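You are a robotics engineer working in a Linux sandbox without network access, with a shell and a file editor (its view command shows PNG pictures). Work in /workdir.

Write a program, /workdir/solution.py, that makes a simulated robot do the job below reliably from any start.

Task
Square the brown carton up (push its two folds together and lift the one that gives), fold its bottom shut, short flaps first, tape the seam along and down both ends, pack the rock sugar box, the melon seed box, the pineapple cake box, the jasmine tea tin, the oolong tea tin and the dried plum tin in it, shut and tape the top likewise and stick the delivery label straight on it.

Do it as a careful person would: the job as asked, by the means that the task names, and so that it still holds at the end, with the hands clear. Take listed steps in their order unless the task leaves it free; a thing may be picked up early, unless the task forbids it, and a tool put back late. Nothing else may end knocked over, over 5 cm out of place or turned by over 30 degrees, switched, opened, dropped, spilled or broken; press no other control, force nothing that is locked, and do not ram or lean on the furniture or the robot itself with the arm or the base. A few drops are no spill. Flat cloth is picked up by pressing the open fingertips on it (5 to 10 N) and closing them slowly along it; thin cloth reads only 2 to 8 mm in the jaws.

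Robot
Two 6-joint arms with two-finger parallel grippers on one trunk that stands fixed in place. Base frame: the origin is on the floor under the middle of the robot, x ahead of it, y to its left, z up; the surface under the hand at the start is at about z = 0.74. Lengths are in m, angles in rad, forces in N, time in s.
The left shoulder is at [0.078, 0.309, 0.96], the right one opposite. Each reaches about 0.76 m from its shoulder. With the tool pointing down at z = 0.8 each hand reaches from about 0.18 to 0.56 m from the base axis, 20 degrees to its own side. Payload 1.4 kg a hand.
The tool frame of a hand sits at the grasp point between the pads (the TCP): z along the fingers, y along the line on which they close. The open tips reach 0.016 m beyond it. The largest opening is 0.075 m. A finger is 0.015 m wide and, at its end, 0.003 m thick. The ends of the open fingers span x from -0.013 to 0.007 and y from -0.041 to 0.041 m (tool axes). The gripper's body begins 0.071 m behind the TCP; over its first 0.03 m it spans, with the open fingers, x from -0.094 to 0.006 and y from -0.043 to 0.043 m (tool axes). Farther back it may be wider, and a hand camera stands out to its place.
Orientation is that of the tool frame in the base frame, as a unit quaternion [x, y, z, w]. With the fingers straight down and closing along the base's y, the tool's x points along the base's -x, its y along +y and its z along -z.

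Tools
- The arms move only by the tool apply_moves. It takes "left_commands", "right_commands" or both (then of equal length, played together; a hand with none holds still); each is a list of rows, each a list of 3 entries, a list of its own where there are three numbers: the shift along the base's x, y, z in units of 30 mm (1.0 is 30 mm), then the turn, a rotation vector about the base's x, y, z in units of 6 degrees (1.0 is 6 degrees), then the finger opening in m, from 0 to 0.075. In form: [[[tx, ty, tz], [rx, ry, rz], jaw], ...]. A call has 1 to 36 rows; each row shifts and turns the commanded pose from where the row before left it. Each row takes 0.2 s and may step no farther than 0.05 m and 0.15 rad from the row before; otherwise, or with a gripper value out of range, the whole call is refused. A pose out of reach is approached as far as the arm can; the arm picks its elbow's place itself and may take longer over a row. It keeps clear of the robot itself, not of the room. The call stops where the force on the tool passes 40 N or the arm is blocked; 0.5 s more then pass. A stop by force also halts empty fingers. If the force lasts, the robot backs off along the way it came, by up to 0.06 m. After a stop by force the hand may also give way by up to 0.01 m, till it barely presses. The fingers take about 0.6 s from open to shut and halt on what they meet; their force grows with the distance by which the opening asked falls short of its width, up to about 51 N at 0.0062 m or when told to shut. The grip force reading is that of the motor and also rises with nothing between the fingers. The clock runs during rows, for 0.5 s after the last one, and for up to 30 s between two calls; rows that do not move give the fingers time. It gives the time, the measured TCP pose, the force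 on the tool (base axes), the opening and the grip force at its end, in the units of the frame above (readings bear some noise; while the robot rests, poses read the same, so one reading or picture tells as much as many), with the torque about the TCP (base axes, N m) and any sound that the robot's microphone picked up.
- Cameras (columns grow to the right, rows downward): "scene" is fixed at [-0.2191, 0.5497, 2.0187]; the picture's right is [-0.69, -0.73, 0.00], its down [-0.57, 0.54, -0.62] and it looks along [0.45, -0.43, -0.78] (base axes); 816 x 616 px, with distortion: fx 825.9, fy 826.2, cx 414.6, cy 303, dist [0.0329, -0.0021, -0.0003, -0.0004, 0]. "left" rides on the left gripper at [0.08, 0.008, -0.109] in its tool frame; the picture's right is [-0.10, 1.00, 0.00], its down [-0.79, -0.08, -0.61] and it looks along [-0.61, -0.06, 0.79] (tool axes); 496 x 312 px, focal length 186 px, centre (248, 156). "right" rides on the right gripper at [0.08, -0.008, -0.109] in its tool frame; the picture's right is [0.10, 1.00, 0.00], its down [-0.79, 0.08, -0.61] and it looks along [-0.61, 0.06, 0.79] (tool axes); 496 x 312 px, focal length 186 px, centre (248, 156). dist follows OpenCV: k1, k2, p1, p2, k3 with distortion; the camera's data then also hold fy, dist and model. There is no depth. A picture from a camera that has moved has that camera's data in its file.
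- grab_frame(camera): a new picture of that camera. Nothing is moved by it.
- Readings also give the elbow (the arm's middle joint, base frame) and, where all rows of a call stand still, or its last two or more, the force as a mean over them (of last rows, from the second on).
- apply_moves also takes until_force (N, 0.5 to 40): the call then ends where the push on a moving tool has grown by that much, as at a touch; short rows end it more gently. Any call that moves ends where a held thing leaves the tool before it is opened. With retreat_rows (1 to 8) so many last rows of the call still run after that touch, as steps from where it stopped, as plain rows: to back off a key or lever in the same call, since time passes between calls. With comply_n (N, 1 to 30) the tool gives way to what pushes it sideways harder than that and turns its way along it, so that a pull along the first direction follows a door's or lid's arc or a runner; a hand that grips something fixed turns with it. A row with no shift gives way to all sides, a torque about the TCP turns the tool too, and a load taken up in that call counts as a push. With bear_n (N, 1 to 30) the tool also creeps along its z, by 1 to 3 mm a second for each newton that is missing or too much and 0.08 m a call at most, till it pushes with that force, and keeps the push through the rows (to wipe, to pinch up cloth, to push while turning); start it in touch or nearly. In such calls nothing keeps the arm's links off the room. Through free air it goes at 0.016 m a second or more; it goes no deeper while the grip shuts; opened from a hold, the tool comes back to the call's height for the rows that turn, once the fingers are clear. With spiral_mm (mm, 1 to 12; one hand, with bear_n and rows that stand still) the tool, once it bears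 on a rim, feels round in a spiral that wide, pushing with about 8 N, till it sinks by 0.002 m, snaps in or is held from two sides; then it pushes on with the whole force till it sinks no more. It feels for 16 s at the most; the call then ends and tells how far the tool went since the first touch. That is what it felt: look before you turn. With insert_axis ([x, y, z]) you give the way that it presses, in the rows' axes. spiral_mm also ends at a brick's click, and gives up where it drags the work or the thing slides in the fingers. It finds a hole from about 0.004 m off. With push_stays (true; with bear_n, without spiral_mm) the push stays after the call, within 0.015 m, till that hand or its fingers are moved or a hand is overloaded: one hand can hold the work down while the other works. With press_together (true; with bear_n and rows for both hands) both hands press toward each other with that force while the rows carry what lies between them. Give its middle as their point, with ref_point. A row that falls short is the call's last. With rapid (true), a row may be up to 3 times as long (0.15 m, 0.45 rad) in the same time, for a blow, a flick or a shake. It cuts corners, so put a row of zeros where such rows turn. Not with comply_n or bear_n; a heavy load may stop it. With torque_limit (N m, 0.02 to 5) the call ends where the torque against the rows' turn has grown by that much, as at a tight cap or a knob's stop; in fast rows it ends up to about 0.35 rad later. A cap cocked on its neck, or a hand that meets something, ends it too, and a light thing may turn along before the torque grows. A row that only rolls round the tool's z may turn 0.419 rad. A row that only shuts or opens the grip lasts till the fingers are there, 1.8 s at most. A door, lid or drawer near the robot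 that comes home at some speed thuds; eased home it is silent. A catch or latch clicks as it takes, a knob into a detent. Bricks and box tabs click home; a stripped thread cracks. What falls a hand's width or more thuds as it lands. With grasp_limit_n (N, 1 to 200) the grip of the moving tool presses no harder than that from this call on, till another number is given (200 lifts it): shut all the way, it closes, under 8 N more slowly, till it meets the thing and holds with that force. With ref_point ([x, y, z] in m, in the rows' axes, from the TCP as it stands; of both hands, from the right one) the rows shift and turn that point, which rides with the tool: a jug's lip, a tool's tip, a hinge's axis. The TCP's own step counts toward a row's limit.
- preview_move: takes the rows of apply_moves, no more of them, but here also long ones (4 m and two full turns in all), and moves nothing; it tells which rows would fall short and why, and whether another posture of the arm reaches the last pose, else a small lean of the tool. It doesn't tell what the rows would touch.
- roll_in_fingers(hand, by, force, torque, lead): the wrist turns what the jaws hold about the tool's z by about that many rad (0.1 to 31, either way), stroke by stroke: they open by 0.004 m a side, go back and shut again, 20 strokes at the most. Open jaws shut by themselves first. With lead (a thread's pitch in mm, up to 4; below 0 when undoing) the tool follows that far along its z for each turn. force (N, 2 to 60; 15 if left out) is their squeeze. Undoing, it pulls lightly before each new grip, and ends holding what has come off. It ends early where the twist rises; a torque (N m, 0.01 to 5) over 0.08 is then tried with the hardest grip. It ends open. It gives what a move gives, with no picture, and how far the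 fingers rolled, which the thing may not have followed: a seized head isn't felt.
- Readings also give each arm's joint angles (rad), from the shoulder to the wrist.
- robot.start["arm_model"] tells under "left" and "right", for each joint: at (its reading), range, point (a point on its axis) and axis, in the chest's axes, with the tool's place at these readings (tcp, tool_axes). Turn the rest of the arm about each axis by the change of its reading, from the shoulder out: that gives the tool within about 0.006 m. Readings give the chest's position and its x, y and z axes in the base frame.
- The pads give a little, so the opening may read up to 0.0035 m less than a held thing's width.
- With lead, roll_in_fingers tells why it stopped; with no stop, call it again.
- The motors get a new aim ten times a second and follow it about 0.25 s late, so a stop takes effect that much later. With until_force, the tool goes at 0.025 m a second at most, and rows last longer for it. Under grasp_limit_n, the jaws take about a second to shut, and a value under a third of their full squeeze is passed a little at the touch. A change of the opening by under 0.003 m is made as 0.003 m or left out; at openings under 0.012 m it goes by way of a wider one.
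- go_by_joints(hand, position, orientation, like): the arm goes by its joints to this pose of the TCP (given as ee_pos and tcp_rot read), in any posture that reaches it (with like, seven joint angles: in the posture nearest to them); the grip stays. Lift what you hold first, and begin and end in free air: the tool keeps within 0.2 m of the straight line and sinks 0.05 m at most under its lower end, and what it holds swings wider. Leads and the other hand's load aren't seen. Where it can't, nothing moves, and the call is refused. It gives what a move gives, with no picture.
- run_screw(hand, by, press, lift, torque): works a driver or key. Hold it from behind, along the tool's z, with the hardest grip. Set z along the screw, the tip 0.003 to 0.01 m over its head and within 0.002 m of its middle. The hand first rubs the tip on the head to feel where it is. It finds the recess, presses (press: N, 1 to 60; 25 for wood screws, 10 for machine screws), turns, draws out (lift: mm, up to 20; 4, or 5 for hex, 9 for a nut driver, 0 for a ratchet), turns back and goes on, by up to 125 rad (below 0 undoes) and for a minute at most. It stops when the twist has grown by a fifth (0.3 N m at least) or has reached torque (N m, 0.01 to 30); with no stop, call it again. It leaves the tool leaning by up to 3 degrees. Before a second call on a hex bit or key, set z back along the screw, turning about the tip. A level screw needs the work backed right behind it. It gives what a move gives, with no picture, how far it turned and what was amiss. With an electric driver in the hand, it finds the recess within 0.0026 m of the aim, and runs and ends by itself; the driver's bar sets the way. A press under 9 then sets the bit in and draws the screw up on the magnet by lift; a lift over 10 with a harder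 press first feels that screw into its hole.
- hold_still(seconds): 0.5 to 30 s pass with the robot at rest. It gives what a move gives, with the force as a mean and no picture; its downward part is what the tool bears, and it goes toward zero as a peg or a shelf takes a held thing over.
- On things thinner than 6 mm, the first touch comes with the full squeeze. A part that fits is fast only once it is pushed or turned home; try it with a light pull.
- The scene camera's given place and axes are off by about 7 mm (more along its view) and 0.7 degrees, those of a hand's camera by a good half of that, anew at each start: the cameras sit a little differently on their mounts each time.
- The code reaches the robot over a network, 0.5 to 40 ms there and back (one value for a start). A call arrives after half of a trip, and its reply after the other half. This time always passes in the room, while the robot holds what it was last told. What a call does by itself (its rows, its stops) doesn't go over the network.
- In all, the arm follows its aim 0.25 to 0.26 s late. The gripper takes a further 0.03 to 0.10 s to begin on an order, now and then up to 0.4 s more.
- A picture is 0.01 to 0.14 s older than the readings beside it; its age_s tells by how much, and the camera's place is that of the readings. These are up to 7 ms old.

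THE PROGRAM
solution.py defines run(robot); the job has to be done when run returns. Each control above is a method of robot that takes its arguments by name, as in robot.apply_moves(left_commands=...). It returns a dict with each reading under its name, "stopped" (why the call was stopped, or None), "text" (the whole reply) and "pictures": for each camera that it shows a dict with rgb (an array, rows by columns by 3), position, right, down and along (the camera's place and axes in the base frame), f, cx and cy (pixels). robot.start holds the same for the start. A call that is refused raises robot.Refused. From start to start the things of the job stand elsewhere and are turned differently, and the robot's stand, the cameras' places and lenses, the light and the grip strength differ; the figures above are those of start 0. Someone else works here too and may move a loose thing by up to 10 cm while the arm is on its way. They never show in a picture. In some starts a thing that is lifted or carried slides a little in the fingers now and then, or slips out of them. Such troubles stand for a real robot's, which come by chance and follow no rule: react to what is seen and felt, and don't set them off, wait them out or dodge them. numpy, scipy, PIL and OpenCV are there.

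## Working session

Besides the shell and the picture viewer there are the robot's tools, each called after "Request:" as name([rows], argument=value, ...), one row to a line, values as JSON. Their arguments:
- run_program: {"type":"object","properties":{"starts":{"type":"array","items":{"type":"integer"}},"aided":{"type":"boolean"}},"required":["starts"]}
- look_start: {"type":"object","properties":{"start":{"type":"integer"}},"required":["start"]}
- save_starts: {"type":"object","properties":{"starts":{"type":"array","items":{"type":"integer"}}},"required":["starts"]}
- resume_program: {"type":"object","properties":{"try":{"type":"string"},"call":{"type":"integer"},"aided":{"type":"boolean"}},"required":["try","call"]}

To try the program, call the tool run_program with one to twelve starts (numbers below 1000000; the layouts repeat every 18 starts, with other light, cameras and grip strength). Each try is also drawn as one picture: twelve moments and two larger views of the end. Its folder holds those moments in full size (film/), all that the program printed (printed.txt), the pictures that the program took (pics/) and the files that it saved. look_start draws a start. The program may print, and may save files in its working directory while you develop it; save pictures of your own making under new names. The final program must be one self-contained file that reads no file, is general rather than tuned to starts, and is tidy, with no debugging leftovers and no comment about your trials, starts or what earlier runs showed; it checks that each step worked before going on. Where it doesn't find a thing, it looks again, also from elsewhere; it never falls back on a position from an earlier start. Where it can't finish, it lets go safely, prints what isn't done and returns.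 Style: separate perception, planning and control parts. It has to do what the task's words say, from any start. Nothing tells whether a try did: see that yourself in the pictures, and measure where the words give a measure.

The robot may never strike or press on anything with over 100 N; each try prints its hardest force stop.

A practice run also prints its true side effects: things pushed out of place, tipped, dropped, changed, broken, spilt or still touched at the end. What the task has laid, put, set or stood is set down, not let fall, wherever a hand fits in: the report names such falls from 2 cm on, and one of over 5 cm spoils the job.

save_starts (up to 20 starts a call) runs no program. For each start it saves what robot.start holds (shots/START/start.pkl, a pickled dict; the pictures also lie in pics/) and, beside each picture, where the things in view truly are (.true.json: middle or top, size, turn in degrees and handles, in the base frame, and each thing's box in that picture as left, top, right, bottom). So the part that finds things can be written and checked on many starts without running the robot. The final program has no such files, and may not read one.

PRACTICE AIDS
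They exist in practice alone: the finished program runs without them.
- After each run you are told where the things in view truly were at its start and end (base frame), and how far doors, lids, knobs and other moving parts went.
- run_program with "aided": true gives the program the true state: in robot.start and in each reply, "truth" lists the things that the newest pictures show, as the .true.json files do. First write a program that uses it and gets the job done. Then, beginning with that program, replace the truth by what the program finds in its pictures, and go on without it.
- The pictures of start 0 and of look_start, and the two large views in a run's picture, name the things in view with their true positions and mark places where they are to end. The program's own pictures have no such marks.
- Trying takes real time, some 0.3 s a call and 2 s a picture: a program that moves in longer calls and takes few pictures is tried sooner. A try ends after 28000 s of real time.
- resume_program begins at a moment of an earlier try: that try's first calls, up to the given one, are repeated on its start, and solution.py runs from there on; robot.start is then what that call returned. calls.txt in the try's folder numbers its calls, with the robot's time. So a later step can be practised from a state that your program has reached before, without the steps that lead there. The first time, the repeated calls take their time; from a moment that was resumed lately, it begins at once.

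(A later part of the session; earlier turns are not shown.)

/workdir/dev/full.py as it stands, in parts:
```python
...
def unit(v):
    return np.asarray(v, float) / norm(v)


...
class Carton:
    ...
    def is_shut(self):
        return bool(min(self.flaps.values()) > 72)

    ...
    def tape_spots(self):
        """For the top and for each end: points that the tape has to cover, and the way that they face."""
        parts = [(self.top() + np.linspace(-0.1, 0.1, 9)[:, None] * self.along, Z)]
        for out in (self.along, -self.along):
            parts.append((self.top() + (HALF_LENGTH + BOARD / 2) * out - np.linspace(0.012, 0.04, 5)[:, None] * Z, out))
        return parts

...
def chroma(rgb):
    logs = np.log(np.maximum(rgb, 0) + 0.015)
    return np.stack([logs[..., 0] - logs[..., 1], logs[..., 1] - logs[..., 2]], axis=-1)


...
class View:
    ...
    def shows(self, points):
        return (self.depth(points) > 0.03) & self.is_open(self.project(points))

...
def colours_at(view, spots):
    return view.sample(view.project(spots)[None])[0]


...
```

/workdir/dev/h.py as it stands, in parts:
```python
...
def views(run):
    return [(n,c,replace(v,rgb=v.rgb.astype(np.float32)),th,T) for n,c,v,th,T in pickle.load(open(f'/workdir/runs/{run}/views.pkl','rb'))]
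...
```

View /workdir/v/a.png

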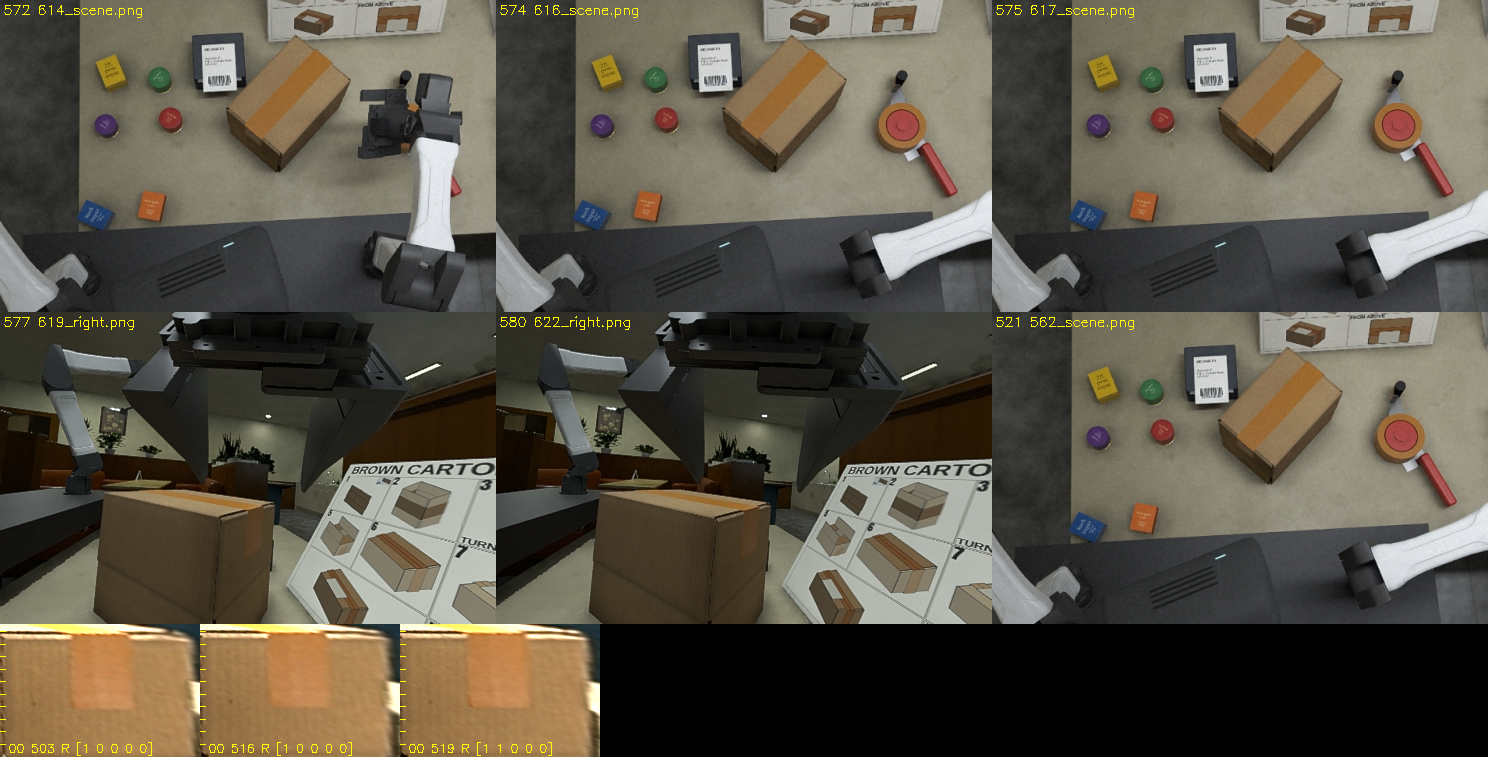

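```bash
cd /workdir && grep -n "def chroma" -A8 src/*.py; grep -n "def colours_at" -A10 src/*.py; cat dev/o.sh; dev/o.sh <<'E'
import glob
rows=[]
for r in sorted(glob.glob('/workdir/runs/12[0-7]_start*')):
    run=r.split('/')[-1]
    try: vs=list(views(run))
    except Exception as e: continue
    for n,cam,v,th,T in vs:
        c=th.get('carton')
        if not isinstance(c,Carton) or c.lying or not c.is_shut(): continue
        for k,(spots,out) in enumerate(c.tape_spots()[1:]):
            if unit(v.position-spots[2])@out>0.25 and v.shows(spots).all():
                def m(sp):
                    lanes=[sp+off*c.across for off in (-0.05,-0.008,0.008,0.05)]
                    d=[chroma(colours_at(v,l)).sum(axis=1) for l in lanes]
                    return np.minimum(d[1],d[2])-(d[0]+d[3])/2
                low=spots-0.063*Z; low=low[:3]
                print(run[:3],run[9:],n,cam,'RL'[k],round(unit(v.position-spots[2])@out,2),m(spots).round(2),m(low).round(2), colours_at(v,spots).mean(0).round(2))
E
```

```text
src/d_vision.py:13:def chroma(rgb):
src/d_vision.py-14-    logs = np.log(np.maximum(rgb, 0) + 0.015)
src/d_vision.py-15-    return np.stack([logs[..., 0] - logs[..., 1], logs[..., 1] - logs[..., 2]], axis=-1)
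src/d_vision.py-16-
src/d_vision.py-17-
src/d_vision.py-18-@functools.cache
src/d_vision.py-19-def colour_chart(colour):
src/d_vision.py-20-    """For chromas from -2 to 2 in steps of 0.01: how surely each is the named colour."""
src/d_vision.py-21-    grid = np.stack(np.mgrid[-200:201, -200:201], axis=-1) / 100
src/d_wfind.py:163:def colours_at(view, spots):
src/d_wfind.py-164-    return view.sample(view.project(spots)[None])[0]
src/d_wfind.py-165-
src/d_wfind.py-166-
src/d_wfind.py-167-def colour_share(view, spots, colour, things):
src/d_wfind.py-168-    """How many of the spots that a view shows from above have a colour; None if it shows too few."""
src/d_wfind.py-169-    shown = view.shows(spots) & in_sight(view.position, spots, Z, things)
src/d_wfind.py-170-    return likeness(colours_at(view, spots[shown]), colour).mean() if shown.mean() > 0.3 else None
src/d_wfind.py-171-
src/d_wfind.py-172-
src/d_wfind.py-173-def tape_shown(view, carton, spots, facing):
#!/bin/bash
# o.sh : run python from stdin with the dry harness
cd /workdir/dev; export OMP_NUM_THREADS=1
{ echo "from dry import *"; cat; } | python3 -
120 64 967 left L 0.37 [ 0.21  0.08 -0.03 -0.04 -0.11] [0.12 0.21 0.07] [0.29 0.22 0.13]
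120 64 973 right R 0.53 [0.56 0.68 0.41 0.34 0.37] [0.24 0.38 0.24] [0.28 0.17 0.06]
120 64 977 left L 0.85 [-0.06 -0.17 -0.1  -0.23 -0.09] [0.59 0.5  0.5 ] [0.26 0.2  0.11]
120 64 980 left L 0.73 [-0.1   0.02 -0.05  0.01 -0.06] [0.53 0.39 0.55] [0.32 0.24 0.15]
120 64 1030 right R 0.41 [0.08 0.21 0.24 0.22 0.18] [0.25 0.11 0.1 ] [0.26 0.17 0.09]
120 64 1034 left L 0.37 [ 0.26  0.14 -0.08 -0.04 -0.05] [0.22 0.22 0.2 ] [0.31 0.23 0.13]
120 64 1040 right R 0.53 [0.49 0.65 0.6  0.38 0.48] [0.3  0.29 0.29] [0.29 0.18 0.07]
120 64 1044 left L 0.84 [-0.19 -0.05 -0.02  0.01 -0.03] [0.47 0.5  0.32] [0.23 0.18 0.1 ]
120 64 1047 left L 0.72 [-0.07 -0.11 -0.06 -0.13 -0.  ] [0.58 0.51 0.49] [0.3  0.23 0.13]
120 65 772 right R 0.36 [0.28 0.27 0.26 0.3  0.27] [0.18 0.18 0.19] [0.34 0.24 0.13]
120 65 778 right R 0.48 [0.34 0.31 0.34 0.34 0.32] [0.36 0.34 0.3 ] [0.33 0.22 0.11]
120 65 782 left L 0.91 [0.64 0.73 0.62 0.57 0.55] [0.25 0.32 0.44] [0.27 0.16 0.05]
120 65 788 right R 0.68 [0.63 0.59 0.61 0.58 0.58] [0.69 0.68 0.69] [0.29 0.19 0.08]
120 65 799 right R 0.78 [0.84 0.85 0.83 0.84 0.86] [0.75 0.73 0.76] [0.36 0.24 0.09]
120 65 811 right R 0.55 [0.69 0.69 0.69 0.66 0.67] [0.67 0.61 0.63] [0.35 0.23 0.1 ]
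120 65 849 right R 0.56 [0.72 0.68 0.69 0.65 0.65] [0.66 0.65 0.64] [0.37 0.25 0.11]
120 68 741 right L 0.32 [0.12 0.15 0.12 0.13 0.1 ] [0.1  0.12 0.17] [0.24 0.17 0.08]
120 68 742 scene R 0.37 [0.13 0.22 0.17 0.22 0.27] [0.31 0.24 0.24] [0.4  0.27 0.16]
120 68 744 scene R 0.37 [0.15 0.22 0.13 0.27 0.15] [0.31 0.29 0.24] [0.39 0.28 0.16]
120 68 745 scene R 0.37 [0.23 0.21 0.17 0.22 0.21] [0.23 0.27 0.22] [0.39 0.27 0.15]
120 68 747 right R 0.53 [0.34 0.3  0.28 0.28 0.3 ] [0.37 0.34 0.36] [0.34 0.23 0.12]
120 68 749 scene R 0.37 [0.13 0.21 0.22 0.25 0.18] [0.26 0.29 0.21] [0.38 0.26 0.15]
120 68 751 left L 0.91 [0.72 0.59 0.47 0.62 0.42] [0.38 0.39 0.4 ] [0.26 0.16 0.06]
120 68 755 scene R 0.37 [0.18 0.27 0.23 0.13 0.27] [0.21 0.15 0.21] [0.38 0.27 0.15]
120 68 768 scene R 0.37 [0.2  0.21 0.18 0.22 0.28] [0.26 0.23 0.26] [0.38 0.26 0.15]
120 68 770 right L 0.61 [0.38 0.26 0.31 0.3  0.28] [0.87 0.48 0.57] [0.22 0.14 0.06]
120 68 771 scene R 0.37 [0.28 0.25 0.21 0.27 0.27] [0.26 0.27 0.19] [0.39 0.27 0.15]
120 68 784 scene R 0.73 [0.75 0.7  0.7  0.72 0.72] [0.71 0.6  0.61] [0.44 0.29 0.11]
120 68 796 scene R 0.8 [0.7  0.69 0.74 0.74 0.77] [0.72 0.74 0.8 ] [0.44 0.29 0.11]
120 68 800 scene R 0.8 [0.76 0.77 0.74 0.69 0.71] [0.66 0.74 0.8 ] [0.38 0.24 0.09]
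120 68 811 scene R 0.8 [0.85 0.74 0.62 0.73 0.75] [0.69 0.72 0.87] [0.41 0.26 0.09]
120 68 822 scene R 0.8 [0.7  0.56 0.71 0.75 0.83] [0.71 0.66 0.81] [0.43 0.27 0.1 ]
120 68 833 scene R 0.8 [0.77 0.75 0.6  0.76 0.75] [0.73 0.75 0.8 ] [0.43 0.28 0.11]
120 68 835 scene R 0.8 [0.71 0.74 0.79 0.81 0.82] [0.74 0.81 0.76] [0.43 0.28 0.1 ]
120 71 816 scene L 0.38 [0.13 0.1  0.08 0.06 0.03] [0.07 0.09 0.21] [0.25 0.17 0.1 ]
120 71 818 scene L 0.37 [0.12 0.11 0.03 0.04 0.02] [0.11 0.13 0.36] [0.25 0.18 0.1 ]
120 71 819 scene L 0.37 [0.12 0.08 0.05 0.07 0.04] [0.05 0.2  0.41] [0.25 0.18 0.1 ]
120 71 821 right R 0.44 [0.25 0.23 0.21 0.18 0.15] [0.19 0.18 0.16] [0.32 0.21 0.11]
120 71 824 right R 0.44 [0.29 0.29 0.27 0.28 0.25] [0.27 0.28 0.23] [0.31 0.2  0.1 ]
120 71 826 scene L 0.37 [0.1  0.05 0.06 0.07 0.07] [0.08 0.12 0.38] [0.25 0.18 0.1 ]
120 71 828 left L 0.82 [0.94 0.77 0.67 0.69 0.55] [0.4  0.39 0.33] [0.18 0.1  0.02]
120 71 832 scene L 0.37 [0.12 0.08 0.06 0.04 0.08] [0.12 0.2  0.37] [0.25 0.17 0.1 ]
120 71 848 scene L 0.37 [ 0.07  0.09  0.14  0.02 -0.01] [0.06 0.17 0.35] [0.25 0.17 0.1 ]
120 71 850 right R 0.34 [0.19 0.14 0.12 0.11 0.09] [0.29 0.25 0.26] [0.32 0.22 0.13]
120 71 851 scene L 0.37 [0.09 0.09 0.1  0.07 0.06] [0.1  0.22 0.43] [0.25 0.17 0.1 ]
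120 71 872 right R 0.75 [0.65 0.59 0.62 0.61 0.6 ] [0.67 0.6  0.6 ] [0.29 0.18 0.07]
120 71 908 right R 0.72 [0.57 0.53 0.47 0.45 0.47] [0.62 0.6  0.64] [0.23 0.14 0.06]
120 72 905 right R 0.51 [0.79 0.71 0.74 0.63 0.63] [0.39 0.32 0.36] [0.37 0.24 0.09]
120 72 909 left L 0.84 [0.98 0.95 0.87 0.77 0.77] [0.41 0.37 0.34] [0.24 0.14 0.04]
120 72 927 right R 0.26 [0.85 0.76 0.71 0.68 0.71] [0.28 0.22 0.18] [0.38 0.24 0.09]
120 72 930 right R 0.55 [0.58 0.61 0.61 0.6  0.57] [0.54 0.5  0.5 ] [0.33 0.22 0.09]
120 72 943 right R 0.62 [0.74 0.76 0.76 0.73 0.74] [0.61 0.56 0.58] [0.37 0.24 0.09]
120 72 954 right R 0.35 [0.95 0.83 0.74 0.73 0.63] [0.41 0.35 0.39] [0.35 0.22 0.07]
120 72 958 right R 0.61 [1.14 1.08 0.98 1.04 1.  ] [0.75 0.71 0.7 ] [0.36 0.23 0.06]
120 72 990 right R 0.41 [0.87 0.79 0.81 0.73 0.7 ] [0.47 0.44 0.45] [0.39 0.26 0.1 ]
120 73 871 right R 0.28 [0.17 0.21 0.15 0.12 0.11] [-0.06 -0.03 -0.03] [0.33 0.24 0.14]
120 73 872 scene L 0.26 [ 0.02 -0.01  0.    0.01 -0.01] [-0.05 -0.02  0.13] [0.3  0.22 0.14]
120 73 874 scene L 0.26 [ 0.02 -0.01  0.01 -0.03 -0.01] [-0.04  0.    0.18] [0.3  0.22 0.14]
120 73 875 scene L 0.26 [-0.   -0.02 -0.03 -0.01 -0.01] [-0.01  0.03  0.17] [0.3  0.22 0.14]
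120 73 877 right R 0.41 [0.48 0.4  0.34 0.4  0.34] [0.2  0.21 0.24] [0.29 0.2  0.1 ]
120 73 879 scene L 0.26 [-0.   -0.    0.    0.01 -0.02] [-0.07 -0.02  0.17] [0.3  0.22 0.14]
120 73 881 left L 0.82 [0.8  0.82 0.82 0.68 0.62] [0.41 0.21 0.41] [0.21 0.13 0.03]
120 73 885 scene L 0.26 [ 0.03 -0.01 -0.02 -0.    0.01] [-0.06 -0.01  0.16] [0.3  0.22 0.14]
120 73 900 scene L 0.26 [ 0.02 -0.    0.01 -0.   -0.01] [-0.05  0.01  0.18] [0.3  0.22 0.14]
120 73 902 right R 0.36 [0.33 0.26 0.22 0.23 0.21] [0.13 0.13 0.05] [0.29 0.21 0.12]
120 73 903 scene L 0.26 [ 0.05 -0.02  0.   -0.01  0.01] [-0.04 -0.01  0.15] [0.3  0.22 0.14]
120 73 913 right R 0.77 [0.64 0.74 0.72 0.7  0.72] [0.7  0.72 0.58] [0.28 0.18 0.07]
120 73 924 right R 0.31 [0.5  0.42 0.47 0.42 0.54] [0.18 0.16 0.08] [0.26 0.17 0.06]
120 73 928 right R 0.49 [1.04 0.97 0.99 0.99 0.7 ] [0.47 0.45 0.33] [0.27 0.17 0.05]
120 73 960 right R 0.33 [0.76 0.56 0.57 0.51 0.44] [0.21 0.16 0.15] [0.28 0.19 0.08]
120 75 842 right L 0.34 [0.14 0.09 0.11 0.1  0.09] [0.18 0.04 0.16] [0.28 0.19 0.11]
120 75 848 right R 0.44 [0.64 0.61 0.61 0.58 0.57] [0.34 0.21 0.16] [0.31 0.19 0.06]
120 75 852 left L 0.89 [0.68 0.76 0.67 0.67 0.68] [0.39 0.34 0.3 ] [0.22 0.13 0.04]
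120 75 885 scene R 0.66 [0.62 0.59 0.64 0.64 0.61] [0.58 0.59 0.58] [0.37 0.24 0.1 ]
120 75 896 scene R 0.79 [0.7  0.71 0.62 0.65 0.68] [0.57 0.63 0.63] [0.36 0.23 0.1 ]
120 75 900 scene R 0.79 [0.68 0.63 0.61 0.58 0.58] [0.59 0.6  0.68] [0.34 0.22 0.1 ]
120 75 911 scene R 0.79 [0.54 0.69 0.68 0.69 0.7 ] [0.62 0.58 0.55] [0.31 0.2  0.08]
120 75 922 scene R 0.79 [0.73 0.7  0.58 0.72 0.61] [0.6  0.57 0.62] [0.35 0.22 0.09]
120 75 932 scene R 0.79 [0.72 0.69 0.73 0.69 0.65] [0.63 0.57 0.61] [0.36 0.23 0.09]
120 75 934 scene R 0.79 [0.68 0.74 0.68 0.65 0.66] [0.65 0.6  0.56] [0.36 0.24 0.1 ]
120 76 917 right R 0.46 [0.45 0.51 0.58 0.65 0.79] [0.33 0.2  0.18] [0.31 0.19 0.07]
120 76 921 left L 0.91 [0.66 0.65 0.61 0.52 0.39] [0.35 0.32 0.24] [0.21 0.13 0.04]
120 76 924 right R 0.29 [0.43 0.37 0.52 0.42 0.41] [0.33 0.28 0.29] [0.32 0.2  0.08]
120 76 956 right R 0.79 [0.81 0.84 0.66 0.92 0.8 ] [0.75 0.71 0.78] [0.3  0.19 0.06]
120 76 968 right R 0.42 [0.89 0.68 0.64 0.53 0.55] [0.35 0.27 0.51] [0.3  0.19 0.07]
120 76 972 right R 0.61 [0.96 0.99 0.77 0.92 0.92] [0.73 0.55 0.55] [0.29 0.17 0.04]
120 76 1007 right R 0.43 [0.76 0.66 0.72 0.58 0.54] [0.34 0.35 0.36] [0.29 0.18 0.06]
120 77 793 right L 0.77 [0.21 0.21 0.21 0.26 0.27] [0.45 0.2  0.27] [0.17 0.11 0.05]
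120 77 799 right R 0.44 [0.52 0.58 0.5  0.46 0.44] [0.29 0.2  0.42] [0.28 0.19 0.08]
120 77 803 left L 0.8 [0.97 0.95 0.91 0.84 0.89] [0.39 0.29 0.29] [0.17 0.1  0.02]
120 77 839 scene R 0.27 [0.41 0.35 0.33 0.32 0.31] [0.32 0.32 0.31] [0.42 0.3  0.17]
120 77 867 scene R 0.27 [0.39 0.39 0.35 0.27 0.31] [0.3  0.27 0.26] [0.42 0.29 0.17]
120 77 876 right R 0.41 [0.91 0.9  0.91 0.98 0.84] [0.43 0.43 0.45] [0.35 0.22 0.07]
120 77 877 scene R 0.27 [0.29 0.28 0.28 0.3  0.34] [0.27 0.27 0.28] [0.39 0.28 0.15]
120 77 879 scene R 0.27 [0.3  0.29 0.29 0.28 0.28] [0.26 0.29 0.32] [0.42 0.3  0.17]
120 78 761 right L 0.78 [0.26 0.25 0.2  0.32 0.33] [0.26 0.29 0.32] [0.18 0.12 0.05]
120 78 767 right R 0.43 [0.54 0.47 0.49 0.4  0.42] [0.36 0.38 0.43] [0.35 0.23 0.1 ]
120 78 771 left L 0.89 [0.74 0.8  0.7  0.82 0.56] [0.38 0.37 0.23] [0.17 0.1  0.02]
120 78 777 right L 0.5 [ 0.07 -0.03  0.06  0.02 -0.03] [-0.02 -0.07 -0.03] [0.22 0.15 0.08]
120 78 799 right R 0.32 [1.15 0.9  0.93 0.95 0.84] [0.34 0.29 0.32] [0.28 0.17 0.04]
120 78 800 scene R 0.37 [0.48 0.45 0.41 0.32 0.31] [-0.28 -0.26 -0.24] [0.31 0.21 0.1 ]
120 78 825 scene R 0.37 [0.37 0.47 0.39 0.36 0.36] [0.36 0.36 0.35] [0.33 0.22 0.11]
120 78 835 scene R 0.37 [0.39 0.38 0.36 0.32 0.36] [0.37 0.32 0.37] [0.34 0.23 0.11]
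120 78 837 scene R 0.37 [0.33 0.33 0.47 0.36 0.4 ] [0.4  0.37 0.48] [0.33 0.22 0.11]
122 80 840 scene L 0.48 [0.29 0.27 0.28 0.27 0.29] [0.29 0.27 0.24] [0.26 0.17 0.08]
122 80 842 scene L 0.48 [0.32 0.27 0.31 0.33 0.27] [0.28 0.24 0.36] [0.26 0.17 0.08]
122 80 843 scene L 0.48 [0.33 0.31 0.29 0.3  0.29] [0.36 0.23 0.37] [0.26 0.17 0.08]
122 80 845 right R 0.42 [0.48 0.52 0.5  0.44 0.49] [0.29 0.3  0.21] [0.3  0.2  0.09]
122 80 847 scene L 0.48 [0.29 0.28 0.25 0.27 0.24] [0.34 0.27 0.38] [0.26 0.17 0.08]
122 80 850 scene L 0.48 [0.29 0.27 0.32 0.33 0.19] [0.28 0.25 0.35] [0.26 0.17 0.08]
122 80 863 scene L 0.48 [0.31 0.26 0.28 0.27 0.25] [0.29 0.21 0.37] [0.26 0.17 0.08]
122 80 866 scene L 0.48 [0.28 0.26 0.29 0.35 0.27] [0.24 0.17 0.44] [0.26 0.17 0.08]
122 80 879 right R 0.52 [0.59 0.58 0.61 0.53 0.6 ] [0.56 0.48 0.5 ] [0.37 0.24 0.1 ]
122 80 913 right R 0.31 [0.91 0.69 0.66 0.59 0.47] [0.39 0.3  0.29] [0.35 0.23 0.09]
122 81 998 right L 0.77 [0.54 0.51 0.57 0.58 0.55] [0.38 0.42 0.39] [0.2  0.12 0.04]
122 81 1004 right R 0.47 [0.23 0.29 0.4  0.49 0.63] [0.32 0.25 0.22] [0.28 0.18 0.09]
122 81 1008 left L 0.9 [0.79 0.73 0.63 0.52 0.61] [0.31 0.34 0.3 ] [0.23 0.14 0.04]
122 81 1055 scene R 0.34 [0.46 0.28 0.26 0.27 0.27] [0.22 0.21 0.27] [0.34 0.24 0.13]
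122 81 1084 scene R 0.33 [0.22 0.21 0.22 0.23 0.23] [0.2  0.3  0.37] [0.34 0.24 0.13]
122 81 1094 scene R 0.33 [0.34 0.26 0.2  0.27 0.23] [0.21 0.25 0.33] [0.34 0.24 0.14]
122 81 1096 scene R 0.33 [0.29 0.27 0.26 0.23 0.24] [0.19 0.21 0.3 ] [0.34 0.24 0.14]
122 83 782 right L 0.78 [0.44 0.33 0.34 0.28 0.29] [0.48 0.39 0.37] [0.24 0.15 0.07]
122 83 788 right R 0.42 [0.48 0.46 0.41 0.43 0.47] [0.34 0.4  0.4 ] [0.32 0.21 0.09]
122 83 792 left L 0.89 [0.61 0.54 0.57 0.46 0.48] [0.37 0.4  0.33] [0.22 0.13 0.04]
122 83 798 right L 0.78 [0.27 0.38 0.31 0.29 0.37] [0.52 0.45 0.48] [0.24 0.15 0.06]
122 83 822 scene R 0.42 [0.53 0.56 0.54 0.54 0.55] [0.53 0.52 0.56] [0.39 0.26 0.12]
122 83 834 scene R 0.41 [0.54 0.56 0.54 0.56 0.53] [0.54 0.53 0.53] [0.37 0.25 0.12]
122 83 845 scene R 0.41 [0.53 0.52 0.55 0.52 0.52] [0.51 0.51 0.53] [0.38 0.26 0.12]
122 83 855 scene R 0.41 [0.57 0.57 0.5  0.54 0.53] [0.51 0.54 0.55] [0.39 0.26 0.12]
122 83 857 scene R 0.42 [0.55 0.55 0.57 0.51 0.55] [0.51 0.49 0.54] [0.38 0.26 0.12]
122 84 1011 scene R 0.27 [0.31 0.29 0.29 0.3  0.29] [0.29 0.31 0.33] [0.4  0.29 0.17]
122 84 1013 left L 0.4 [0.6  0.7  0.68 0.66 0.7 ] [0.58 0.57 0.6 ] [0.28 0.16 0.05]
122 84 1018 scene R 0.27 [0.3  0.28 0.3  0.29 0.3 ] [0.28 0.31 0.33] [0.4  0.29 0.16]
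122 84 1028 scene R 0.27 [0.31 0.3  0.31 0.31 0.3 ] [0.29 0.31 0.32] [0.4  0.29 0.16]
122 84 1031 scene R 0.27 [0.32 0.31 0.32 0.32 0.33] [0.31 0.32 0.33] [0.42 0.3  0.17]
122 84 1033 scene R 0.27 [0.31 0.31 0.29 0.3  0.3 ] [0.28 0.32 0.33] [0.4  0.29 0.17]
122 84 1035 left L 0.4 [0.29 0.67 0.75 0.7  0.72] [0.73 0.71 0.63] [0.3  0.18 0.07]
122 84 1040 scene R 0.27 [0.31 0.3  0.29 0.29 0.29] [0.31 0.33 0.35] [0.41 0.29 0.17]
122 84 1050 scene R 0.27 [0.27 0.29 0.31 0.31 0.3 ] [0.31 0.32 0.34] [0.4  0.29 0.16]
122 84 1053 scene R 0.27 [0.31 0.32 0.31 0.34 0.33] [0.32 0.34 0.35] [0.42 0.3  0.17]
122 84 1055 scene R 0.27 [0.3  0.31 0.29 0.3  0.31] [0.3  0.33 0.35] [0.41 0.29 0.17]
122 84 1057 left L 0.41 [0.5  0.67 0.73 0.65 0.69] [0.69 0.67 0.6 ] [0.28 0.16 0.05]
122 84 1062 scene R 0.27 [0.31 0.31 0.31 0.31 0.31] [0.3  0.33 0.34] [0.4  0.29 0.17]
122 84 1067 right R 0.27 [0.36 0.33 0.32 0.3  0.31] [0.26 0.27 0.32] [0.45 0.32 0.18]
122 85 500 right L 0.65 [0.41 0.38 0.41 0.26 0.25] [-0.03 -0.03 -0.02] [0.18 0.12 0.05]
122 86 732 scene L 0.61 [0.53 0.42 0.47 0.35 0.4 ] [0.45 0.23 0.34] [0.25 0.16 0.07]
122 86 734 scene L 0.61 [0.51 0.28 0.35 0.48 0.27] [0.41 0.23 0.37] [0.25 0.16 0.07]
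122 86 735 scene L 0.61 [0.35 0.37 0.36 0.41 0.31] [0.28 0.13 0.33] [0.25 0.16 0.07]
122 86 737 right R 0.44 [0.38 0.39 0.35 0.32 0.29] [0.22 0.15 0.14] [0.3  0.19 0.1 ]
122 86 739 scene L 0.61 [0.4  0.37 0.38 0.34 0.33] [0.33 0.36 0.27] [0.24 0.16 0.07]
122 86 742 scene L 0.61 [0.26 0.33 0.37 0.39 0.36] [0.32 0.41 0.42] [0.25 0.16 0.07]
122 86 745 scene L 0.61 [0.34 0.44 0.5  0.37 0.33] [0.25 0.17 0.15] [0.24 0.15 0.06]
122 86 755 right R 0.59 [0.72 0.7  0.69 0.63 0.64] [0.48 0.44 0.45] [0.35 0.23 0.09]
122 86 767 right R 0.75 [0.59 0.6  0.51 0.54 0.58] [0.72 0.66 0.66] [0.26 0.17 0.07]
122 86 771 right R 0.9 [0.74 0.74 0.76 0.75 0.71] [0.66 0.66 0.67] [0.33 0.21 0.08]
122 86 803 right R 0.78 [0.64 0.59 0.61 0.59 0.6 ] [0.75 0.74 0.81] [0.25 0.16 0.07]
122 87 748 right R 0.38 [0.46 0.39 0.42 0.39 0.29] [0.24 0.18 0.18] [0.35 0.23 0.12]
122 87 754 right R 0.5 [0.48 0.42 0.47 0.42 0.48] [0.43 0.29 0.3 ] [0.34 0.21 0.09]
122 87 758 left L 0.91 [0.72 0.65 0.65 0.51 0.6 ] [0.43 0.39 0.44] [0.22 0.13 0.04]
122 87 761 right R 0.38 [0.53 0.63 0.61 0.64 0.71] [0.35 0.38 0.33] [0.32 0.2  0.07]
122 87 778 right R 0.28 [0.54 0.63 0.53 0.59 0.5 ] [0.13 0.11 0.12] [0.34 0.22 0.09]
122 87 781 right R 0.47 [0.5  0.57 0.45 0.49 0.39] [0.49 0.44 0.37] [0.35 0.22 0.1 ]
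122 87 794 right R 0.63 [0.83 0.75 0.79 0.82 0.77] [0.58 0.66 0.56] [0.36 0.23 0.08]
122 87 805 right R 0.36 [0.97 1.07 0.82 0.78 0.73] [0.38 0.3  0.31] [0.31 0.19 0.06]
122 87 809 right R 0.57 [1.05 1.07 1.06 1.08 1.09] [0.67 0.64 0.66] [0.31 0.19 0.05]
122 87 841 right R 0.37 [0.89 0.88 0.84 0.78 0.7 ] [0.32 0.43 0.36] [0.3  0.19 0.06]
122 88 1062 right R 0.41 [0.83 0.64 0.64 0.51 0.42] [0.19 0.17 0.12] [0.31 0.19 0.07]
122 88 1068 right R 0.53 [0.69 0.52 0.76 0.69 0.92] [0.37 0.29 0.3 ] [0.34 0.2  0.07]
122 88 1072 left L 0.92 [0.66 0.74 0.65 0.54 0.54] [0.37 0.35 0.26] [0.26 0.16 0.05]
122 88 1075 right R 0.35 [0.27 0.43 0.58 0.44 0.46] [0.29 0.23 0.28] [0.32 0.2  0.09]
122 88 1091 right R 0.39 [0.22 0.47 0.54 0.48 0.46] [0.3  0.3  0.33] [0.37 0.23 0.1 ]
122 88 1106 right R 0.8 [0.69 0.66 0.61 0.66 0.64] [0.66 0.64 0.55] [0.29 0.18 0.06]
122 88 1117 right R 0.41 [0.74 0.65 0.62 0.64 0.57] [0.3  0.35 0.5 ] [0.31 0.2  0.07]
122 88 1121 right R 0.67 [1.02 0.96 0.8  0.84 0.94] [0.64 0.58 0.5 ] [0.32 0.19 0.05]
122 88 1156 right R 0.42 [-0.07 -0.1  -0.02 -0.04 -0.04] [-0.06 -0.07 -0.03] [0.28 0.18 0.08]
122 89 792 scene L 0.35 [0.2  0.17 0.17 0.15 0.11] [0.16 0.24 0.36] [0.3  0.2  0.11]
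122 89 799 scene L 0.35 [0.2  0.14 0.16 0.14 0.13] [0.18 0.23 0.38] [0.3  0.2  0.11]
122 89 801 right R 0.5 [0.3  0.28 0.31 0.28 0.31] [0.35 0.27 0.28] [0.3 0.2 0.1]
122 89 803 scene L 0.35 [0.18 0.18 0.18 0.13 0.12] [0.17 0.24 0.35] [0.3  0.2  0.11]
122 89 805 left L 0.84 [1.13 0.71 0.85 0.76 0.71] [0.37 0.36 0.41] [0.27 0.16 0.05]
122 89 809 scene L 0.35 [0.19 0.17 0.18 0.15 0.14] [0.2  0.27 0.39] [0.3  0.2  0.11]
122 89 820 scene L 0.35 [0.17 0.16 0.13 0.14 0.13] [0.18 0.24 0.4 ] [0.3  0.2  0.11]
122 89 822 right R 0.44 [0.39 0.35 0.38 0.33 0.34] [0.59 0.58 0.52] [0.33 0.22 0.11]
122 89 823 scene L 0.35 [0.18 0.21 0.19 0.15 0.18] [0.19 0.23 0.36] [0.3  0.2  0.11]
122 89 834 right R 0.37 [0.33 0.3  0.27 0.3  0.29] [0.25 0.19 0.19] [0.31 0.21 0.11]
122 89 847 right R 0.74 [0.65 0.61 0.6  0.62 0.55] [0.53 0.51 0.53] [0.27 0.17 0.07]
122 89 881 right R 0.73 [0.59 0.54 0.57 0.53 0.53] [0.59 0.63 0.64] [0.21 0.14 0.06]
122 90 761 right R 0.28 [0.36 0.28 0.17 0.26 0.1 ] [0.04 0.02 0.06] [0.36 0.26 0.14]
122 90 767 right R 0.42 [0.52 0.49 0.49 0.41 0.47] [0.32 0.26 0.32] [0.3  0.2  0.09]
122 90 771 left L 0.89 [0.69 0.65 0.58 0.53 0.48] [0.33 0.34 0.3 ] [0.23 0.14 0.05]
122 90 792 right R 0.39 [0.38 0.31 0.36 0.38 0.37] [0.19 0.27 0.3 ] [0.34 0.23 0.12]
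122 90 804 right R 0.8 [0.83 0.73 0.82 0.74 0.92] [0.77 0.7  0.63] [0.34 0.22 0.07]
122 90 815 right R 0.36 [0.77 0.78 0.73 0.73 0.54] [0.25 0.43 0.25] [0.33 0.21 0.07]
122 90 819 right R 0.6 [1.02 0.83 0.94 0.95 0.85] [0.67 0.7  0.65] [0.31 0.19 0.05]
122 90 853 right R 0.4 [0.89 0.94 0.75 0.68 0.66] [0.34 0.35 0.41] [0.35 0.22 0.08]
127 100 500 right R 0.39 [0.25 0.2  0.17 0.14 0.08] [-0.03  0.01  0.  ] [0.29 0.2  0.12]
127 100 503 right R 0.4 [0.26 0.21 0.17 0.18 0.1 ] [-0.   -0.01 -0.02] [0.29 0.2  0.12]
127 100 516 right R 0.41 [0.24 0.19 0.17 0.15 0.11] [-0.04 -0.02 -0.04] [0.3  0.2  0.12]
127 100 519 right R 0.41 [0.26 0.23 0.15 0.13 0.09] [-0.03 -0.01 -0.03] [0.29 0.2  0.12]
127 100 577 right R 0.39 [0.22 0.19 0.14 0.12 0.12] [-0.03 -0.04 -0.02] [0.29 0.2  0.12]
127 100 580 right R 0.4 [0.23 0.19 0.16 0.14 0.09] [-0.02 -0.02 -0.03] [0.27 0.19 0.11]
127 42 814 scene L 0.29 [0.12 0.04 0.02 0.02 0.01] [0.08 0.12 0.13] [0.25 0.19 0.11]
127 42 821 scene L 0.29 [0.08 0.04 0.04 0.04 0.02] [0.01 0.11 0.2 ] [0.26 0.19 0.12]
127 42 823 right R 0.46 [0.73 0.73 0.6  0.67 0.69] [0.52 0.5  0.57] [0.33 0.22 0.09]
127 42 825 scene L 0.29 [0.16 0.01 0.02 0.03 0.03] [-0.03 -0.01  0.12] [0.27 0.2  0.12]
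127 42 827 left L 0.88 [0.87 0.83 0.82 0.7  0.56] [0.36 0.41 0.36] [0.21 0.12 0.03]
127 42 831 scene L 0.29 [ 0.11  0.05  0.02 -0.01 -0.  ] [0.12 0.18 0.21] [0.25 0.19 0.11]
127 42 848 scene L 0.29 [0.06 0.03 0.04 0.08 0.09] [0.07 0.09 0.12] [0.26 0.19 0.11]
127 42 850 right R 0.49 [0.71 0.68 0.65 0.56 0.56] [0.53 0.52 0.37] [0.32 0.22 0.1 ]
127 42 851 scene L 0.29 [0.07 0.02 0.02 0.05 0.02] [ 0.   -0.    0.11] [0.26 0.2  0.12]
127 42 863 right R 0.61 [0.72 0.8  0.67 0.71 0.6 ] [0.6  0.47 0.54] [0.41 0.27 0.11]
127 42 874 right R 0.72 [0.98 1.13 1.05 1.06 1.12] [0.81 0.73 0.71] [0.24 0.16 0.04]
127 42 878 right R 0.46 [0.96 1.16 0.83 0.96 0.95] [0.74 0.6  0.68] [0.31 0.18 0.05]
127 42 912 right R 0.73 [1.01 1.17 1.1  1.14 0.99] [0.75 0.78 0.6 ] [0.25 0.16 0.04]
127 91 801 right R 0.29 [0.23 0.2  0.15 0.15 0.07] [ 0.04  0.   -0.01] [0.34 0.24 0.14]
127 91 807 right R 0.42 [0.38 0.41 0.43 0.42 0.35] [0.31 0.25 0.29] [0.27 0.18 0.08]
127 91 811 left L 0.81 [0.79 0.83 0.64 0.52 0.64] [0.23 0.27 0.37] [0.17 0.1  0.03]
127 91 829 right R 0.38 [0.27 0.21 0.24 0.19 0.18] [0.23 0.17 0.24] [0.31 0.21 0.12]
127 91 840 right R 0.8 [0.69 0.68 0.67 0.65 0.64] [0.69 0.71 0.56] [0.29 0.18 0.07]
127 91 853 right R 0.31 [0.85 0.74 0.65 0.57 0.52] [0.21 0.21 0.27] [0.3  0.19 0.07]
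127 91 857 right R 0.48 [0.87 1.04 0.9  1.02 0.92] [0.49 0.48 0.45] [0.26 0.16 0.04]
127 91 891 right R 0.32 [0.93 0.7  0.67 0.69 0.54] [0.18 0.18 0.23] [0.29 0.18 0.07]
127 92 851 right L 0.41 [ 0.05  0.06  0.04 -0.03  0.1 ] [0.02 0.1  0.08] [0.28 0.18 0.1 ]
127 92 857 right R 0.5 [0.4  0.61 0.61 0.7  0.8 ] [0.44 0.36 0.49] [0.36 0.24 0.1 ]
127 92 861 left L 0.85 [1.09 1.36 1.01 1.   0.94] [0.4  0.36 0.29] [0.24 0.13 0.03]
127 92 879 scene R 0.58 [0.67 0.68 0.71 0.68 0.68] [0.67 0.68 0.6 ] [0.44 0.29 0.12]
127 92 891 scene R 0.69 [0.8  0.78 0.81 0.84 0.7 ] [0.67 0.69 0.74] [0.4  0.26 0.1 ]
127 92 895 scene R 0.69 [0.77 0.75 0.85 0.63 0.73] [0.74 0.64 0.69] [0.38 0.25 0.1 ]
127 92 905 scene R 0.69 [0.84 0.72 0.6  0.79 0.81] [0.6  0.72 0.76] [0.36 0.24 0.09]
127 92 915 scene R 0.69 [0.75 0.76 0.81 0.72 0.82] [0.66 0.7  0.72] [0.4  0.25 0.1 ]
127 92 925 scene R 0.69 [0.72 0.81 0.74 0.73 0.81] [0.59 0.79 0.67] [0.42 0.27 0.11]
127 92 927 scene R 0.69 [0.69 0.86 0.75 0.64 0.8 ] [0.75 0.78 0.73] [0.41 0.26 0.1 ]
127 93 857 right R 0.38 [0.25 0.25 0.24 0.21 0.2 ] [0.13 0.08 0.12] [0.31 0.21 0.12]
127 93 863 right R 0.52 [0.61 0.58 0.57 0.49 0.46] [0.29 0.27 0.31] [0.29 0.18 0.07]
127 93 867 left L 0.9 [0.58 0.45 0.43 0.43 0.41] [0.27 0.26 0.31] [0.21 0.13 0.04]
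127 93 870 right R 0.27 [0.54 0.44 0.4  0.44 0.49] [0.16 0.15 0.16] [0.31 0.2  0.08]
127 93 886 right R 0.28 [0.46 0.47 0.46 0.41 0.45] [0.21 0.16 0.19] [0.31 0.19 0.08]
127 93 889 right R 0.59 [0.46 0.45 0.43 0.42 0.47] [0.51 0.54 0.46] [0.29 0.18 0.08]
127 93 900 right R 0.79 [0.65 0.67 0.64 0.59 0.67] [0.68 0.67 0.65] [0.28 0.17 0.06]
127 93 911 right R 0.75 [0.58 0.56 0.54 0.55 0.52] [0.64 0.58 0.66] [0.22 0.14 0.06]
127 93 915 right R 0.41 [0.96 0.85 0.81 0.68 0.69] [0.35 0.28 0.31] [0.28 0.17 0.05]
127 93 949 right R 0.54 [0.58 0.59 0.62 0.62 0.57] [0.52 0.5  0.45] [0.24 0.15 0.06]
127 94 904 scene L 0.3 [ 0.12  0.06 -0.01  0.    0.04] [0.04 0.05 0.13] [0.28 0.2  0.12]
127 94 906 scene L 0.3 [0.06 0.01 0.02 0.02 0.05] [0.06 0.11 0.21] [0.27 0.2  0.12]
127 94 907 scene L 0.3 [ 0.05 -0.    0.01  0.03  0.04] [0.08 0.14 0.25] [0.27 0.2  0.12]
127 94 909 right R 0.45 [0.69 0.67 0.79 0.75 0.93] [0.37 0.4  0.36] [0.33 0.2  0.07]
127 94 911 scene L 0.3 [0.04 0.02 0.04 0.03 0.02] [0.09 0.15 0.25] [0.27 0.2  0.12]
127 94 913 left L 0.9 [0.66 0.61 0.57 0.54 0.47] [0.27 0.21 0.29] [0.24 0.15 0.05]
127 94 916 right R 0.32 [0.23 0.21 0.25 0.22 0.21] [0.15 0.16 0.14] [0.35 0.23 0.11]
127 94 917 scene L 0.3 [0.07 0.03 0.01 0.04 0.04] [0.06 0.14 0.26] [0.27 0.2  0.12]
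127 94 934 scene L 0.3 [ 0.03 -0.02 -0.   -0.    0.04] [0.07 0.12 0.21] [0.27 0.2  0.12]
127 94 936 right R 0.52 [0.53 0.53 0.51 0.53 0.49] [0.43 0.41 0.42] [0.29 0.19 0.08]
127 94 937 scene L 0.3 [ 0.07 -0.    0.    0.    0.03] [0.04 0.12 0.22] [0.27 0.19 0.12]
127 94 947 right R 0.56 [0.73 0.7  0.67 0.71 0.67] [0.58 0.53 0.51] [0.43 0.28 0.11]
127 94 960 right R 0.76 [0.7  0.66 0.64 0.72 0.69] [0.72 0.75 0.73] [0.34 0.22 0.09]
127 94 964 right R 0.62 [0.96 0.92 0.88 0.89 0.85] [0.72 0.7  0.67] [0.39 0.25 0.07]
127 94 1002 right R 0.78 [0.72 0.67 0.68 0.72 0.68] [0.85 0.71 0.78] [0.35 0.23 0.09]
127 95 778 right R 0.5 [0.79 0.69 0.77 0.74 0.66] [0.35 0.31 0.32] [0.29 0.18 0.06]
127 95 782 left L 0.85 [1.03 0.88 0.99 0.9  1.02] [0.5  0.51 0.47] [0.21 0.12 0.02]
127 95 788 right R 0.6 [0.5  0.54 0.48 0.51 0.51] [0.5  0.51 0.43] [0.29 0.19 0.08]
127 95 800 right R 0.58 [0.73 0.6  0.62 0.63 0.58] [0.43 0.42 0.39] [0.31 0.2  0.07]
127 95 811 right R 0.75 [0.76 0.69 0.69 0.67 0.58] [0.63 0.59 0.67] [0.24 0.15 0.05]
127 95 815 right R 0.51 [1.15 1.11 1.05 1.03 1.04] [0.44 0.44 0.38] [0.32 0.2  0.05]
127 95 850 right R 0.59 [0.96 0.91 0.74 0.78 0.68] [0.58 0.5  0.55] [0.26 0.16 0.05]
127 96 876 right R 0.48 [0.62 0.61 0.47 0.49 0.42] [0.26 0.21 0.18] [0.31 0.2  0.08]
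127 96 880 left L 0.89 [0.94 0.82 0.75 0.69 0.64] [0.48 0.48 0.46] [0.25 0.15 0.04]
127 96 883 right R 0.28 [0.32 0.27 0.45 0.41 0.35] [0.05 0.08 0.06] [0.31 0.19 0.08]
127 96 895 right R 0.3 [0.32 0.22 0.21 0.27 0.25] [0.16 0.08 0.13] [0.31 0.2  0.09]
127 96 898 right R 0.51 [0.45 0.53 0.53 0.51 0.54] [0.51 0.33 0.35] [0.28 0.18 0.07]
127 96 910 right R 0.79 [0.9  0.85 0.82 0.83 0.81] [0.61 0.78 0.71] [0.29 0.18 0.05]
127 96 921 right R 0.33 [1.09 1.12 0.94 1.   0.78] [0.23 0.26 0.19] [0.26 0.16 0.03]
127 96 925 right R 0.45 [1.12 1.02 1.28 1.12 1.06] [0.55 0.5  0.48] [0.27 0.16 0.03]
127 96 960 right R 0.33 [1.05 0.88 0.91 0.98 1.02] [0.24 0.21 0.2 ] [0.25 0.15 0.03]
127 98 915 scene L 0.52 [0.37 0.34 0.36 0.33 0.3 ] [0.36 0.31 0.37] [0.27 0.18 0.08]
127 98 916 scene L 0.52 [0.36 0.41 0.34 0.3  0.31] [0.34 0.37 0.38] [0.27 0.18 0.08]
127 98 918 right R 0.44 [0.25 0.21 0.41 0.4  0.67] [0.23 0.21 0.13] [0.27 0.17 0.08]
127 98 921 right R 0.43 [0.25 0.31 0.34 0.44 0.5 ] [0.33 0.26 0.2 ] [0.29 0.19 0.1 ]
127 98 923 scene L 0.52 [0.34 0.37 0.35 0.31 0.31] [0.37 0.35 0.37] [0.27 0.18 0.08]
127 98 926 scene L 0.52 [0.32 0.33 0.34 0.35 0.36] [0.35 0.32 0.34] [0.27 0.18 0.08]
127 98 942 scene L 0.52 [0.34 0.32 0.35 0.35 0.31] [0.26 0.36 0.36] [0.27 0.18 0.08]
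127 98 945 scene L 0.52 [0.39 0.33 0.34 0.37 0.3 ] [0.34 0.36 0.38] [0.27 0.18 0.08]
127 98 957 scene L 0.48 [0.53 0.48 0.5  0.48 0.45] [0.51 0.49 0.56] [0.27 0.17 0.07]
127 98 969 right R 0.49 [0.4  0.39 0.4  0.36 0.35] [0.34 0.31 0.3 ] [0.33 0.23 0.11]
127 98 1008 right R 0.32 [0.47 0.43 0.31 0.26 0.17] [0.11 0.07 0.1 ] [0.29 0.2  0.09]
127 99 976 right R 0.36 [0.59 0.54 0.52 0.44 0.47] [0.13 0.11 0.22] [0.31 0.2  0.09]
127 99 982 right R 0.5 [0.39 0.46 0.54 0.68 0.74] [0.44 0.3  0.35] [0.3  0.19 0.07]
127 99 986 left L 0.9 [0.92 0.93 0.89 0.67 0.71] [0.47 0.31 0.39] [0.27 0.16 0.05]
127 99 1019 right R 0.79 [0.88 0.89 0.83 0.86 0.92] [0.83 0.76 0.76] [0.34 0.22 0.07]
127 99 1031 right R 0.4 [1.08 1.05 1.01 0.91 0.86] [0.5  0.52 0.5 ] [0.33 0.21 0.07]
127 99 1035 right R 0.65 [1.04 1.04 0.98 1.05 0.99] [0.77 0.76 0.75] [0.36 0.23 0.06]
127 99 1071 right R 0.41 [1.04 1.   0.96 0.91 0.81] [0.5  0.46 0.48] [0.35 0.23 0.07]
```

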